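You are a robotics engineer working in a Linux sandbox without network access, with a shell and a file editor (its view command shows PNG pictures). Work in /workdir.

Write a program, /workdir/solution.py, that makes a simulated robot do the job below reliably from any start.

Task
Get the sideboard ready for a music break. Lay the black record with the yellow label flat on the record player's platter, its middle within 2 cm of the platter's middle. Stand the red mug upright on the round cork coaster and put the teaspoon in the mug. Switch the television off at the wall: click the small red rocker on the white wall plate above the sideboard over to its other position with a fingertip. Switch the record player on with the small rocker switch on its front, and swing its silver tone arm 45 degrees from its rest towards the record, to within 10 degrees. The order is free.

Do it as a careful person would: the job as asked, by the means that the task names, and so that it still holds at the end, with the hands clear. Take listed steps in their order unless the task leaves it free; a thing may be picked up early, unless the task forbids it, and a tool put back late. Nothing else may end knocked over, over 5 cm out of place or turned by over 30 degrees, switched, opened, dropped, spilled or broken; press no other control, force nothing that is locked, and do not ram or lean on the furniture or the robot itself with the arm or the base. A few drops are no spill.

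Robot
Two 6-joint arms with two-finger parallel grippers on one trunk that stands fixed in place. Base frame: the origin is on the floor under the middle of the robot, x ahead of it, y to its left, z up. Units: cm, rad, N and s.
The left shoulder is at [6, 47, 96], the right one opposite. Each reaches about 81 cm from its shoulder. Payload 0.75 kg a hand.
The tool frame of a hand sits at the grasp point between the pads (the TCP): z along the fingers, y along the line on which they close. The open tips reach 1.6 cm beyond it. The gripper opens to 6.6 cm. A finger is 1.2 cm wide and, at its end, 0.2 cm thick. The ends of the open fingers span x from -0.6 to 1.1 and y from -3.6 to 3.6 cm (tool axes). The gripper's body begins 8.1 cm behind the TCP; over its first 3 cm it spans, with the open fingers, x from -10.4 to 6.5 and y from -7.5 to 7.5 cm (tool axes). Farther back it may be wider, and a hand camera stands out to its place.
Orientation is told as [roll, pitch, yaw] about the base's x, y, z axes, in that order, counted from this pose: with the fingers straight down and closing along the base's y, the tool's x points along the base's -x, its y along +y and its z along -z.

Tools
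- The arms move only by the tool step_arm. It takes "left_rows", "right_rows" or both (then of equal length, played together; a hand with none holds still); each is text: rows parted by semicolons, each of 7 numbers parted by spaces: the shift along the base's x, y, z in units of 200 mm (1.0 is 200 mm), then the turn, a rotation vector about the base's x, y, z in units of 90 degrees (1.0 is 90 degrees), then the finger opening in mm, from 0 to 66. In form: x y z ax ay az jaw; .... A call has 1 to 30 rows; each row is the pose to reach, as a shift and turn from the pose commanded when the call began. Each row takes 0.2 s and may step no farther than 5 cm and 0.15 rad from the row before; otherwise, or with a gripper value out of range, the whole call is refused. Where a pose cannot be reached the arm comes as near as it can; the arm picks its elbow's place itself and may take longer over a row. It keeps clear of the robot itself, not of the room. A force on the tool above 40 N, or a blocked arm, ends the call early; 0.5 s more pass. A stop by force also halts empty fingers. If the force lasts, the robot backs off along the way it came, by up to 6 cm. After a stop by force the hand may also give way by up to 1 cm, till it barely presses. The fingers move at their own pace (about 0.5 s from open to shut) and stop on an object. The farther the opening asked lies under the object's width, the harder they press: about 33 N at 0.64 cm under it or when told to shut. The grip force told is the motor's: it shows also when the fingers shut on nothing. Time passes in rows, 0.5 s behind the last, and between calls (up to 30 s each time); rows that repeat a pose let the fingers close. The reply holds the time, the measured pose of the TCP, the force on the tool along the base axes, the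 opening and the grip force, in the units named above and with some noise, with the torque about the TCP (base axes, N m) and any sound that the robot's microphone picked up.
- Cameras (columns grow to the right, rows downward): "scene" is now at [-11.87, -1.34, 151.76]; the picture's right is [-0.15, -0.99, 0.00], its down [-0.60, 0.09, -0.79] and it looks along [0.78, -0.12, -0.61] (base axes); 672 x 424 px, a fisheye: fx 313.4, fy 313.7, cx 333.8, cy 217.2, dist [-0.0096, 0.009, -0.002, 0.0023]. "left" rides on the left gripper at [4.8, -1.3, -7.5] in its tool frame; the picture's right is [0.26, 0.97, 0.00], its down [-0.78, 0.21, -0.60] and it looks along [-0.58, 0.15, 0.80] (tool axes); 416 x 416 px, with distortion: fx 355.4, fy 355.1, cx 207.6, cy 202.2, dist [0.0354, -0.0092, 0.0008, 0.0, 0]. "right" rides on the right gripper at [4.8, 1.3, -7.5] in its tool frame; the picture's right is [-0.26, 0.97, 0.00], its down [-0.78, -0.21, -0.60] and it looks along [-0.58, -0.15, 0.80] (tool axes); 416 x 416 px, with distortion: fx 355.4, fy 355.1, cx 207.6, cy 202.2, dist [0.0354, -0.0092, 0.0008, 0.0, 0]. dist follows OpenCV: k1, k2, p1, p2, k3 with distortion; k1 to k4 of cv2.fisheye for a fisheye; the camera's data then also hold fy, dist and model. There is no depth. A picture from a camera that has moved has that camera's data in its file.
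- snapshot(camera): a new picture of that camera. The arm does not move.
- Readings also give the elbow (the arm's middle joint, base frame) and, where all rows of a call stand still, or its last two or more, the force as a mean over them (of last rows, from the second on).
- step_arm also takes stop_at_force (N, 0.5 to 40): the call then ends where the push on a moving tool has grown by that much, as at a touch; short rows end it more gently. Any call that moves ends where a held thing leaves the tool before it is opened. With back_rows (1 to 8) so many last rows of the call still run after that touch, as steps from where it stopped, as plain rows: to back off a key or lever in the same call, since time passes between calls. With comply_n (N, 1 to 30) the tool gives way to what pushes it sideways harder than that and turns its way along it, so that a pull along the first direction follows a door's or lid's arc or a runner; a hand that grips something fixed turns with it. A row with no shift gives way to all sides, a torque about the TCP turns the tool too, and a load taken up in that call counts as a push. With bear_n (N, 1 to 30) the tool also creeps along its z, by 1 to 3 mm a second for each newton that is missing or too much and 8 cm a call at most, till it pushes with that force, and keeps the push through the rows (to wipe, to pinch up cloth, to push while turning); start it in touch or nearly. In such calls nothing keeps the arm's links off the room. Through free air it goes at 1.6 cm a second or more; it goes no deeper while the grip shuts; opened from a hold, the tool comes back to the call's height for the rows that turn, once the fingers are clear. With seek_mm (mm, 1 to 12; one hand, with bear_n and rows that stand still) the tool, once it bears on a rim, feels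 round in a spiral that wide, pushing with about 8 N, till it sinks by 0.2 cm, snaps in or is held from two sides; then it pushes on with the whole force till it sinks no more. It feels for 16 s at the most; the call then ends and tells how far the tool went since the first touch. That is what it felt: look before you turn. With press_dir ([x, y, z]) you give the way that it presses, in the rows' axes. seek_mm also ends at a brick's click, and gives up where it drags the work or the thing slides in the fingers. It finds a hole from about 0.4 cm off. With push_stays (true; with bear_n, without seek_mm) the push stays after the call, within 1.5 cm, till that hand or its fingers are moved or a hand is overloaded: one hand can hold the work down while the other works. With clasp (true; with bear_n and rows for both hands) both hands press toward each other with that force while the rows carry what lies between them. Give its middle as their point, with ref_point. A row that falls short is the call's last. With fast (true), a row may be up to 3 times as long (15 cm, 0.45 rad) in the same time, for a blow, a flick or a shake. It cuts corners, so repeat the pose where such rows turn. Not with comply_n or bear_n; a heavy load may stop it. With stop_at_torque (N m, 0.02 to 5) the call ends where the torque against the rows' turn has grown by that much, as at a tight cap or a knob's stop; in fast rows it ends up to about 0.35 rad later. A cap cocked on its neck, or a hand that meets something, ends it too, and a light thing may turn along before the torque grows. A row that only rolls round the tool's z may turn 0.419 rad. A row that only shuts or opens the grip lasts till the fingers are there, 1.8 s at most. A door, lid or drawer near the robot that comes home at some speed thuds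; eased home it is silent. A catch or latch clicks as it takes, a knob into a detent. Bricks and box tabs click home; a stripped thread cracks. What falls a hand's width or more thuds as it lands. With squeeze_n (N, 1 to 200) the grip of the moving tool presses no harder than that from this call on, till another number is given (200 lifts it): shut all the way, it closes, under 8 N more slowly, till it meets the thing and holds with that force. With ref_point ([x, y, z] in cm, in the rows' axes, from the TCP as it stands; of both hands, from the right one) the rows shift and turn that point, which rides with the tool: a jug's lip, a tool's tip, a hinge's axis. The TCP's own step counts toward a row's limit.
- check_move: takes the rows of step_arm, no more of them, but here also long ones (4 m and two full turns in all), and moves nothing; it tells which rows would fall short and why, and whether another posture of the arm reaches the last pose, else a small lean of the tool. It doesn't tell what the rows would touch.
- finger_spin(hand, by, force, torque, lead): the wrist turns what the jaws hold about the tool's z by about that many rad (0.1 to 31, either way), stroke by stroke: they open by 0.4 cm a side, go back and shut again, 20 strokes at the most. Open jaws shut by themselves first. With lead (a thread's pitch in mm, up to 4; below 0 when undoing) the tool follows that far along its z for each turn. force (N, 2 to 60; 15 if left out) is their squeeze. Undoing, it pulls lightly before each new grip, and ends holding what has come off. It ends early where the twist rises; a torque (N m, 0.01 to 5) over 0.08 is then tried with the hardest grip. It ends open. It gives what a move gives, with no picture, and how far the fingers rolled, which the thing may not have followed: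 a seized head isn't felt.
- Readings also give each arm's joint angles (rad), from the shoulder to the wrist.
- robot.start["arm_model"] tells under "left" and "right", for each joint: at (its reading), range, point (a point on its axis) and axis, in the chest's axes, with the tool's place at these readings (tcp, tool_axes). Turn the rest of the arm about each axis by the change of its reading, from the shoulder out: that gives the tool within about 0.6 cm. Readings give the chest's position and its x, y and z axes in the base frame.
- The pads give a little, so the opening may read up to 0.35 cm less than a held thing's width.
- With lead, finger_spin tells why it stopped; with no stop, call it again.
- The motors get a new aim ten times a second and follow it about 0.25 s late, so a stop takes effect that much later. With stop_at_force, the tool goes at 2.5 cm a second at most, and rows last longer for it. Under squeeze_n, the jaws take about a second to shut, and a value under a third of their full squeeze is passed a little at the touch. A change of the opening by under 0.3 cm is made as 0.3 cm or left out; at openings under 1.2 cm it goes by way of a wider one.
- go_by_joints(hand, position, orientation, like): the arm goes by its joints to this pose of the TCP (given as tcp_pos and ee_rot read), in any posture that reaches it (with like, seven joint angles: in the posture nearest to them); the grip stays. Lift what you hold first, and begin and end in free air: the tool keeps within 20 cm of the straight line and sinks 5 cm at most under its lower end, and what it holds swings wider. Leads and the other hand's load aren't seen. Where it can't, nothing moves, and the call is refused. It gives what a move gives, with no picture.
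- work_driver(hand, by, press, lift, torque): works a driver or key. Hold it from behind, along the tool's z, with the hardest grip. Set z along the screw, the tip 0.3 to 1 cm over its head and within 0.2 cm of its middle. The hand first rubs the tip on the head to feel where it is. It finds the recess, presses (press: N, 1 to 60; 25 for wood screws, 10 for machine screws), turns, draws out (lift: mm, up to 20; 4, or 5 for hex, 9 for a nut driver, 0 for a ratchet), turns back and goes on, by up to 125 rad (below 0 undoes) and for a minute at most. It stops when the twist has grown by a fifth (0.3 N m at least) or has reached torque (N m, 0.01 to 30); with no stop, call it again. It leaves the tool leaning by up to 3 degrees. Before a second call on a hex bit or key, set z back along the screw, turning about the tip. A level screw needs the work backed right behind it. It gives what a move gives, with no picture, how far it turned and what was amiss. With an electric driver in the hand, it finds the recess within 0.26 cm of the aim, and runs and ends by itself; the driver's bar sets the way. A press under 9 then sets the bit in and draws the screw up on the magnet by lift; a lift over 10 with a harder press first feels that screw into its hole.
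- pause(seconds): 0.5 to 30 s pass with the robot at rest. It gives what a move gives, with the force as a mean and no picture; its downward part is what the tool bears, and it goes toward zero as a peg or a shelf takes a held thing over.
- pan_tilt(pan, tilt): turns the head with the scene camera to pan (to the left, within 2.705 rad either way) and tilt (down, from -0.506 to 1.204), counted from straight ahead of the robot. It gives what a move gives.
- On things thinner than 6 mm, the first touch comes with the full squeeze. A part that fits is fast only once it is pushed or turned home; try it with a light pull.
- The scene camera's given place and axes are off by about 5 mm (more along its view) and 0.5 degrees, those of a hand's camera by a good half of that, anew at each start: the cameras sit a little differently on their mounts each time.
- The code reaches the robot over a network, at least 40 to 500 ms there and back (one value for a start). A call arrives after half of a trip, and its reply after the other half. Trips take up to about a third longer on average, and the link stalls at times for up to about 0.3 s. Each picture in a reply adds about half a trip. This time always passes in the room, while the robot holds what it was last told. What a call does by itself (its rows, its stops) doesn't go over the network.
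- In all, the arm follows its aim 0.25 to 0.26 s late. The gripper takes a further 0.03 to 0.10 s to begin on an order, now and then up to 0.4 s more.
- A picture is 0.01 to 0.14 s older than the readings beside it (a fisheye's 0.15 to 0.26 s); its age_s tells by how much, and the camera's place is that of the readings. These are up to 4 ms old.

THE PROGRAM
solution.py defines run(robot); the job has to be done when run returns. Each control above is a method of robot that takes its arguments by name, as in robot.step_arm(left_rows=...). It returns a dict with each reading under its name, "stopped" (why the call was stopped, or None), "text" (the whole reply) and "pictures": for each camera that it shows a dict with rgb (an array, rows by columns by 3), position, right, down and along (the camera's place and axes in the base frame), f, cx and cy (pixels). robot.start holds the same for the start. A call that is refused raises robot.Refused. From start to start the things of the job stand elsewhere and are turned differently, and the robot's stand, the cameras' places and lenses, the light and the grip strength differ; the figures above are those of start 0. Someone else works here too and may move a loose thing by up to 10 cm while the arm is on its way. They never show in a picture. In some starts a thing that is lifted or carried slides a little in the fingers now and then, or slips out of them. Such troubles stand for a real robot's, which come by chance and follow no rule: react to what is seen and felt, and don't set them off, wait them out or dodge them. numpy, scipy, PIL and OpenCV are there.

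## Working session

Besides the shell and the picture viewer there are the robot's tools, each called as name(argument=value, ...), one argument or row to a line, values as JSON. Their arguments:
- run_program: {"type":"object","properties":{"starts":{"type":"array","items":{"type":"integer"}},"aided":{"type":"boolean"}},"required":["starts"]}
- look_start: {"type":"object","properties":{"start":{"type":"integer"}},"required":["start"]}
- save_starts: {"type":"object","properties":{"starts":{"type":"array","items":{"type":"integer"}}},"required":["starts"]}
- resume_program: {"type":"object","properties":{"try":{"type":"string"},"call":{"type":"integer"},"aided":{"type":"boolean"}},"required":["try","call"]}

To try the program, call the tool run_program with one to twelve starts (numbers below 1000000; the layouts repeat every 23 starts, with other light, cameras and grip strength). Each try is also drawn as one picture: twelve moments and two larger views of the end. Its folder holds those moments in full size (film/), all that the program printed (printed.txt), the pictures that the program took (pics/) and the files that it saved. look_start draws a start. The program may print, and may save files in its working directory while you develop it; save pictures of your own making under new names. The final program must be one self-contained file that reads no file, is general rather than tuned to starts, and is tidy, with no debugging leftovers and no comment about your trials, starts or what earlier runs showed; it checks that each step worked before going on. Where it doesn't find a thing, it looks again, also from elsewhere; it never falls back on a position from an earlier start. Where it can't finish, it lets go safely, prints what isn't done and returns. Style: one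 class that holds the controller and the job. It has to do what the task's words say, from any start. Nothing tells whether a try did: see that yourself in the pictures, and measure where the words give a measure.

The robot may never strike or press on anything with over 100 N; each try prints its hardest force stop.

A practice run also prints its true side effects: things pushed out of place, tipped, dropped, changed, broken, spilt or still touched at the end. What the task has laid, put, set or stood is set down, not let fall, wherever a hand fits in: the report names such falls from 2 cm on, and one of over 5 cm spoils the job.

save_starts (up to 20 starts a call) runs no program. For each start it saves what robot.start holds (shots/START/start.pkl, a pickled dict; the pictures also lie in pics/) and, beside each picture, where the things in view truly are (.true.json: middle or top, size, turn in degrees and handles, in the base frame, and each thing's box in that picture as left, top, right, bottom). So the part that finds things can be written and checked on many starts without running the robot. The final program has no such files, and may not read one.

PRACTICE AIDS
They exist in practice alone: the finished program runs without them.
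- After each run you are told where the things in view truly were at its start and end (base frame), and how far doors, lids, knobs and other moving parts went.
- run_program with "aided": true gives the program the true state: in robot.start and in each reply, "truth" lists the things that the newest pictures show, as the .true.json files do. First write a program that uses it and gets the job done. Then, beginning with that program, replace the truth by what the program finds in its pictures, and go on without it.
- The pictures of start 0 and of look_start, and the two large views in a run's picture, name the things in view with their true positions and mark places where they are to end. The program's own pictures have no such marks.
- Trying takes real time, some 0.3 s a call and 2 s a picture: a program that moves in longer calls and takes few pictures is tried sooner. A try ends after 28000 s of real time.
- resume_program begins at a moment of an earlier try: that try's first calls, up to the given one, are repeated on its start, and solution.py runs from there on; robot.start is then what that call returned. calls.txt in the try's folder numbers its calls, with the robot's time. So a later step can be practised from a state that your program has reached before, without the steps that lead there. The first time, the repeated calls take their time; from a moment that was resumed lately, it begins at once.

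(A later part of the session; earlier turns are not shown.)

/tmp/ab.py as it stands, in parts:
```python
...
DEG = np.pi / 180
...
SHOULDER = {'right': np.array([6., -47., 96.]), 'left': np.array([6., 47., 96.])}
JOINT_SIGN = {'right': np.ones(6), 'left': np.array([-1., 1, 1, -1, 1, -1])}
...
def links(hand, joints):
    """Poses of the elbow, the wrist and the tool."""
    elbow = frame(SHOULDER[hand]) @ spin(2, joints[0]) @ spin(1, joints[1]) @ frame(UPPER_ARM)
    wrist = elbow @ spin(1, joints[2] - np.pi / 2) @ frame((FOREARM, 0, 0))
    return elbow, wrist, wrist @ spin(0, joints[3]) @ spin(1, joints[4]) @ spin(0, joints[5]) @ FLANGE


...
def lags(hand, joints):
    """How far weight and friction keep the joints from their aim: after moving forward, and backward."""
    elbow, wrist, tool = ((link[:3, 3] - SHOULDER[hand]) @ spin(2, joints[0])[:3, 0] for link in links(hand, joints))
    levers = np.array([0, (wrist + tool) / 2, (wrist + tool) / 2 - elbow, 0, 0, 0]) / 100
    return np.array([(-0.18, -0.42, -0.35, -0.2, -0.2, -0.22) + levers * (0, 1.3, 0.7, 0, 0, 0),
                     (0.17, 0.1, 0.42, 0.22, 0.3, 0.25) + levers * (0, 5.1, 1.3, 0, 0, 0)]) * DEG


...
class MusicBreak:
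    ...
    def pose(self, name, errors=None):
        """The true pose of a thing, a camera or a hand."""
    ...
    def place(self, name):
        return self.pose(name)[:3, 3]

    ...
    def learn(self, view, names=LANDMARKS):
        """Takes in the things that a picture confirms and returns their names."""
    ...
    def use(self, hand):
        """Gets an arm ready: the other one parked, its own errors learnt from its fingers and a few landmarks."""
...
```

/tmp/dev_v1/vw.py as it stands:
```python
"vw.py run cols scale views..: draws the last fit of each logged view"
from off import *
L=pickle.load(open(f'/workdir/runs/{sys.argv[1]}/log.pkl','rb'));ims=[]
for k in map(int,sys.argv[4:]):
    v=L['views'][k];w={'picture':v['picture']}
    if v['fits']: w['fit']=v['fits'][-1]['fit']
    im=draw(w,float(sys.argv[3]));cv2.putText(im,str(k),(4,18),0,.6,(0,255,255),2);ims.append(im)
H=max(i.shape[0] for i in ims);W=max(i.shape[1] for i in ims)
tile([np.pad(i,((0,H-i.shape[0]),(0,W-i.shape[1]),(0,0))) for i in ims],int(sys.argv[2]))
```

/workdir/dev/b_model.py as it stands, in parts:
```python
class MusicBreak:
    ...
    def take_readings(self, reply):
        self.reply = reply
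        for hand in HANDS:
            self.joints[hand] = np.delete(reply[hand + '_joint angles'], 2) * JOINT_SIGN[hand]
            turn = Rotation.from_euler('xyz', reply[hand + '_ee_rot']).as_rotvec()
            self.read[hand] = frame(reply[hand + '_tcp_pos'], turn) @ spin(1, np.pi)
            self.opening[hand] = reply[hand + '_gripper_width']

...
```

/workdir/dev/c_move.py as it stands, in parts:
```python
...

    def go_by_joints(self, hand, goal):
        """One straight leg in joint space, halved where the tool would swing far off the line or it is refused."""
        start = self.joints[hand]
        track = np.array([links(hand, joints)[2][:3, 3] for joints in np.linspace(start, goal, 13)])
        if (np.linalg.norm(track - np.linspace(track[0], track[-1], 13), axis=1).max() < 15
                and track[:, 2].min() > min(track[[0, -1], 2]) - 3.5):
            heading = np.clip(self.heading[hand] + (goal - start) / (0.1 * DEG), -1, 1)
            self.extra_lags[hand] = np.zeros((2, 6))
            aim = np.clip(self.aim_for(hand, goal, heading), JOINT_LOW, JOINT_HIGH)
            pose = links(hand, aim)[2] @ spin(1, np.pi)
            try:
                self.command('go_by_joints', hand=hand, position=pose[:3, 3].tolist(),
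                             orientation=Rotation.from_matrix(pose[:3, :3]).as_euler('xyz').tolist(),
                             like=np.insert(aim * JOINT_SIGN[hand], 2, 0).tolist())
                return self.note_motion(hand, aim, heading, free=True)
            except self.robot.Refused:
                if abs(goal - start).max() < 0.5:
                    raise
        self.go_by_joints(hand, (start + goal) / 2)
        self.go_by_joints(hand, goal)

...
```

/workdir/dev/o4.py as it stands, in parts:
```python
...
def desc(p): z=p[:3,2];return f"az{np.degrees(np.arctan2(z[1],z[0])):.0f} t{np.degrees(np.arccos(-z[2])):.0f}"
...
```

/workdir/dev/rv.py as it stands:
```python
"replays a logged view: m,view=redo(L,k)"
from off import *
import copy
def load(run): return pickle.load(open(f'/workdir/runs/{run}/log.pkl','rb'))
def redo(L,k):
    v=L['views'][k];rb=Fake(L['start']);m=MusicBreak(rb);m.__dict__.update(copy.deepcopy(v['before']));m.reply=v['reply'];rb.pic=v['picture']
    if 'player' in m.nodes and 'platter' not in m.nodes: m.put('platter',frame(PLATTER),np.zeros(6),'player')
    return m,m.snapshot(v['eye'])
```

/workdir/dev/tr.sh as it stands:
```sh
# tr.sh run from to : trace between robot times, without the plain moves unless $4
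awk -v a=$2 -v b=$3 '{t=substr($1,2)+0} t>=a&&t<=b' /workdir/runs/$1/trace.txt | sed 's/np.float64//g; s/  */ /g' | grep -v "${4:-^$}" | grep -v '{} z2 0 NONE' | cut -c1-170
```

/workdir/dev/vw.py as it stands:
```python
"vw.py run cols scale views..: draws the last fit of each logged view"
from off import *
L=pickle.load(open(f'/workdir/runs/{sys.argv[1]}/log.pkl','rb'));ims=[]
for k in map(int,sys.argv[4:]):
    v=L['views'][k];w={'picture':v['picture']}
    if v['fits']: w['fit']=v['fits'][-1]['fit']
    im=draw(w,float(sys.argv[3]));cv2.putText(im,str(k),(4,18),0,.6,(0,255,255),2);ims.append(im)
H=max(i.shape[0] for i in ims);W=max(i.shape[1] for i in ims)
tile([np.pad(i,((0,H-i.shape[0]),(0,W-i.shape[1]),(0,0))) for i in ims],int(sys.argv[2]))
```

View /workdir/runs/015_start209/film.png

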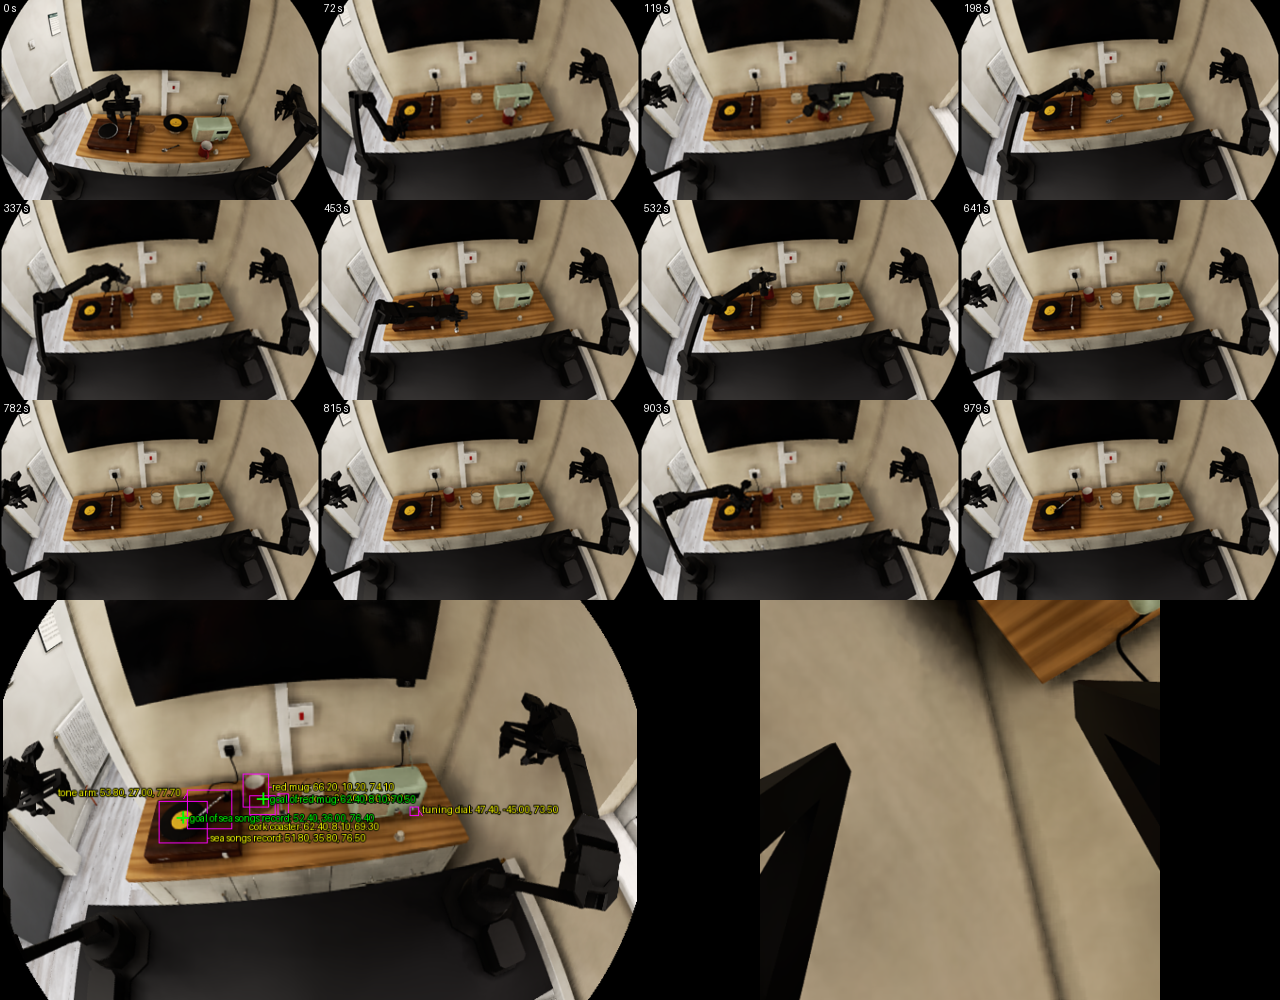

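```bash
cd /workdir/dev; export OMP_NUM_THREADS=1 OPENBLAS_NUM_THREADS=1; sh tr.sh 015_start209 312 337 '  match' | cut -c1-140; grep -B3 'passed its' ../runs/015_start209/trace.txt | head -12 | cut -c1-130; cat > k17.py <<'E'
from rv import *
import o4
L=load('015_start209')
m,v=redo(L,51);print(m.learn(v,['spoon']),o4.desc(m.pose('left')),m.pose('left')[:3,:3],m.pose('spoon'),m.place('mug'),m.joints['left'],sep='\n')
E
python k17.py; python vw.py 015_start209 4 0.85 50 51 53 35
```

```text
[312] 130 step l [36.27 -0.03 74.89] jaw 1.09 F [10.5, -21.8, -8.8] 
[312] glide err [-0.16 0.04 -0.18] rot 0.1
[312] >> holds left
[312] view 50 left {'spoon': 0.86} z2 1 ok
[312] << holds True
[312] >> set_down spoon mug left
[314] 131 go_b l [33.5 4.14 86.8 ] jaw 1.09 F [9.4, -18.9, -4.5] 
[314] REFUSED it found no way there; nothing moved [ 0.75 0.94 0. 0.81 -0.98 0.75 -1.89] from [-1.11 0.59 1.36 0.26 1.12 -1.38]
[317] 132 go_b l [50.89 4.35 86.46] jaw 1.09 F [14.6, -20.1, -3.7] 
[320] 133 go_b l [65.65 8.73 89.04] jaw 1.09 F [23.9, -23.2, -6.7] 
[320] >> holds left
[320] view 51 left {'spoon': 0.87} z2 0 ok
[320] << holds True
[320] view 52 scene {'player rocker': 1.0, 'wall rocker': 1.0, 'record': 0.3} z2 0 ok
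[322] 134 step l [65.71 8.7 87.37] jaw 1.09 F [3.6, -3.2, 4.2] 
[322] glide err [ 0.14 -0.08 1.17] rot 0.9
[324] 135 step l [65.49 8.82 86.04] jaw 1.09 F [-4.1, 4.9, 4.6] 
[324] glide err [-0.08 0.04 -0.16] rot 0.1
[326] 136 step l [65.26 8.77 81.21] jaw 1.09 F [-18.5, 15.2, 10.7] 
[326] glide err [-0.31 -0.01 0.01] rot 0.7
[327] 137 step l [65.24 8.83 80.74] jaw 2.59 F [-11.0, 10.1, 5.5] 
[331] 138 step l [59.65 8.71 86.18] jaw 2.59 F [16.4, -16.3, -10.0] 
[331] glide err [ 0.1 -0.12 0.16] rot 0.4
[332] 139 step l [59.62 8.72 86.17] jaw 6.59 F [14.8, -15.3, -7.4] 
[332] >> put_spoon_in
[332] >> inspect mug
[337] 140 go_b l [57.48 9.41 96.76] jaw 6.59 F [3.4, -3.6, -7.4] 
[337] view 53 left {'record': 0.31} z2 1 NONE
[337] view 53 left {'mug': 0.91} z2 5 ok
[337] find 53 mug True score 0.31 [66.03 9.09 69.6 ] 0
[337] turn 53 red 25.0 0.19
[337] turn 53 grey 156.0 0.29
[337] >> inspect spoon
[337] >> search spoon
[519]    glide err [0.02 0.07 0.04] rot 0.4
[520]   206 step l [35.8   1.54 70.7 ] jaw 3.23 F [-10.5, 19.3, 12.1] 
[520]    glide err [0.11 0.18 0.13] rot 0.4
[521]   207 step l [35.9   1.67 70.7 ] jaw 1.98 F [1.7, -4.0, -0.6] stopped in row 1 (left hand): the force on the tool passed its
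--
[828]   269 step l [62.94  6.7  78.03] jaw 3.58 F [-24.0, 15.0, 4.9] 
[828]    glide err [ 0.25 -0.17  0.07] rot 0.5
[830]   270 step l [62.97  6.56 78.05] jaw 0.45 F [-13.0, 9.3, 4.8] 
[831]   271 step l [62.2   6.84 78.1 ] jaw 0.45 F [-22.5, 14.4, 2.5] stopped in row 5 (left hand): the force on the tool passed it
[831] !! RuntimeError('the left arm was stopped in row 5 (left hand): the force on the tool passed its limit at 40 N (the readings
[831] >> holds left
[831] view 114 left {'mug': 1.0} z2 2 ok
{'spoon'}
az1 t55
[[ 0.57  0.01  0.82]
 [-0.01 -1.    0.01]
 [ 0.82 -0.01 -0.57]]
[[-0.35  0.01 -0.94 65.46]
 [ 0.01 -1.   -0.01  8.62]
 [-0.94 -0.01  0.35 84.45]
 [ 0.    0.    0.    1.  ]]
[64.01  8.75 69.6 ]
[-0.75  1.    0.81  0.97  0.76  1.89]
```

View /workdir/dev/s.png

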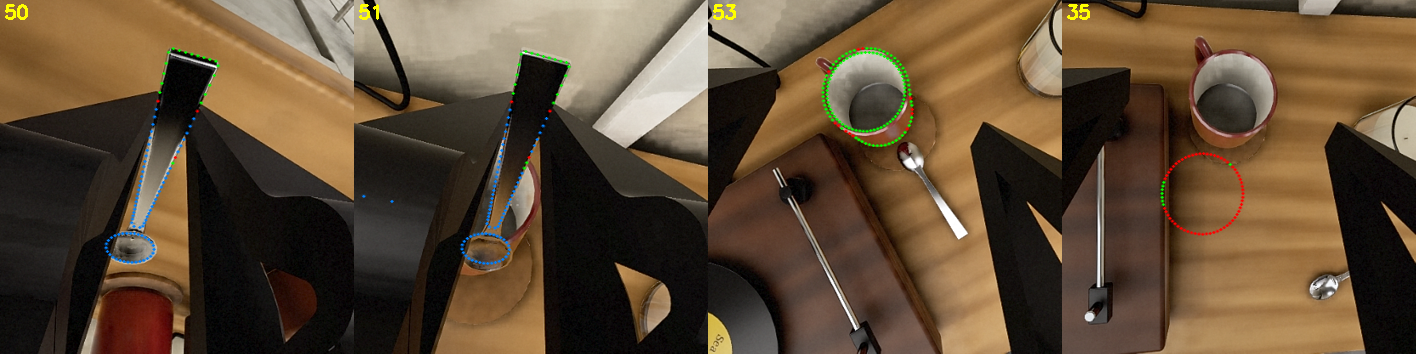

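```bash
cd /workdir/dev; export OMP_NUM_THREADS=1 OPENBLAS_NUM_THREADS=1; cat > k18.py <<'E'
from rv import *
import matplotlib; matplotlib.use('Agg'); import matplotlib.pyplot as P
rows=[]
for f in sorted(glob.glob('/workdir/runs/01[45]_*')):
    L=load(f.split('/')[-1]);prev=L['start']
    for c,k,r in L['log']:
        if c=='go_by_joints' and not r['stopped']:
            h=k['hand'];J=lambda x:np.delete(x,2)*JOINT_SIGN[h]
            aim,q,q0=J(k['like']),J(r[h+'_joint angles']),J(prev[h+'_joint angles'])
            e,w,t=(np.linalg.norm((l[:3,3]-SHOULDER[h])[:2]) for l in links(h,q))
            fw,bw=lags(h,q);hd=np.clip((q-q0)/(.1*DEG),-1,1);pred=aim+(fw+bw+hd*(fw-bw))/2
            rows.append([int(f[-3:]),(w+t)/2,*(q-aim)[1:3]/DEG,*(q-q0)[1:3]/DEG,(links(h,q)[2]-links(h,pred)[2])[2,3],fw[1]/DEG,bw[1]/DEG,r['t']-prev['t']])
        prev=r
R=np.array(rows);f,a=P.subplots(1,3,figsize=(15,5))
a[0].scatter(R[:,1],R[:,2],c=np.clip(R[:,4],-10,10),cmap='coolwarm',s=8);a[0].plot(R[:,1],R[:,7],'k.',R[:,1],R[:,8],'k.',ms=1);a[0].set_title('shoulder lag vs lever')
a[1].scatter(R[:,1],R[:,6],c=np.clip(R[:,4],-10,10),cmap='coolwarm',s=8);a[1].set_title('z error')
u=sorted(set(R[:,0]));far=R[:,1]>48;a[2].scatter([u.index(x) for x in R[far,0]],R[far,6],c=np.clip(R[far,4],-10,10),cmap='coolwarm',s=8);a[2].set_xticks(range(len(u)),[int(x) for x in u],rotation=90)
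P.tight_layout();P.savefig('s.png',dpi=80)
E
python k18.py
```

```text
Traceback (most recent call last):
  File "/workdir/dev/k18.py", line 2, in <module>
    import matplotlib; matplotlib.use('Agg'); import matplotlib.pyplot as P
    ^^^^^^^^^^^^^^^^^
ModuleNotFoundError: No module named 'matplotlib'
```

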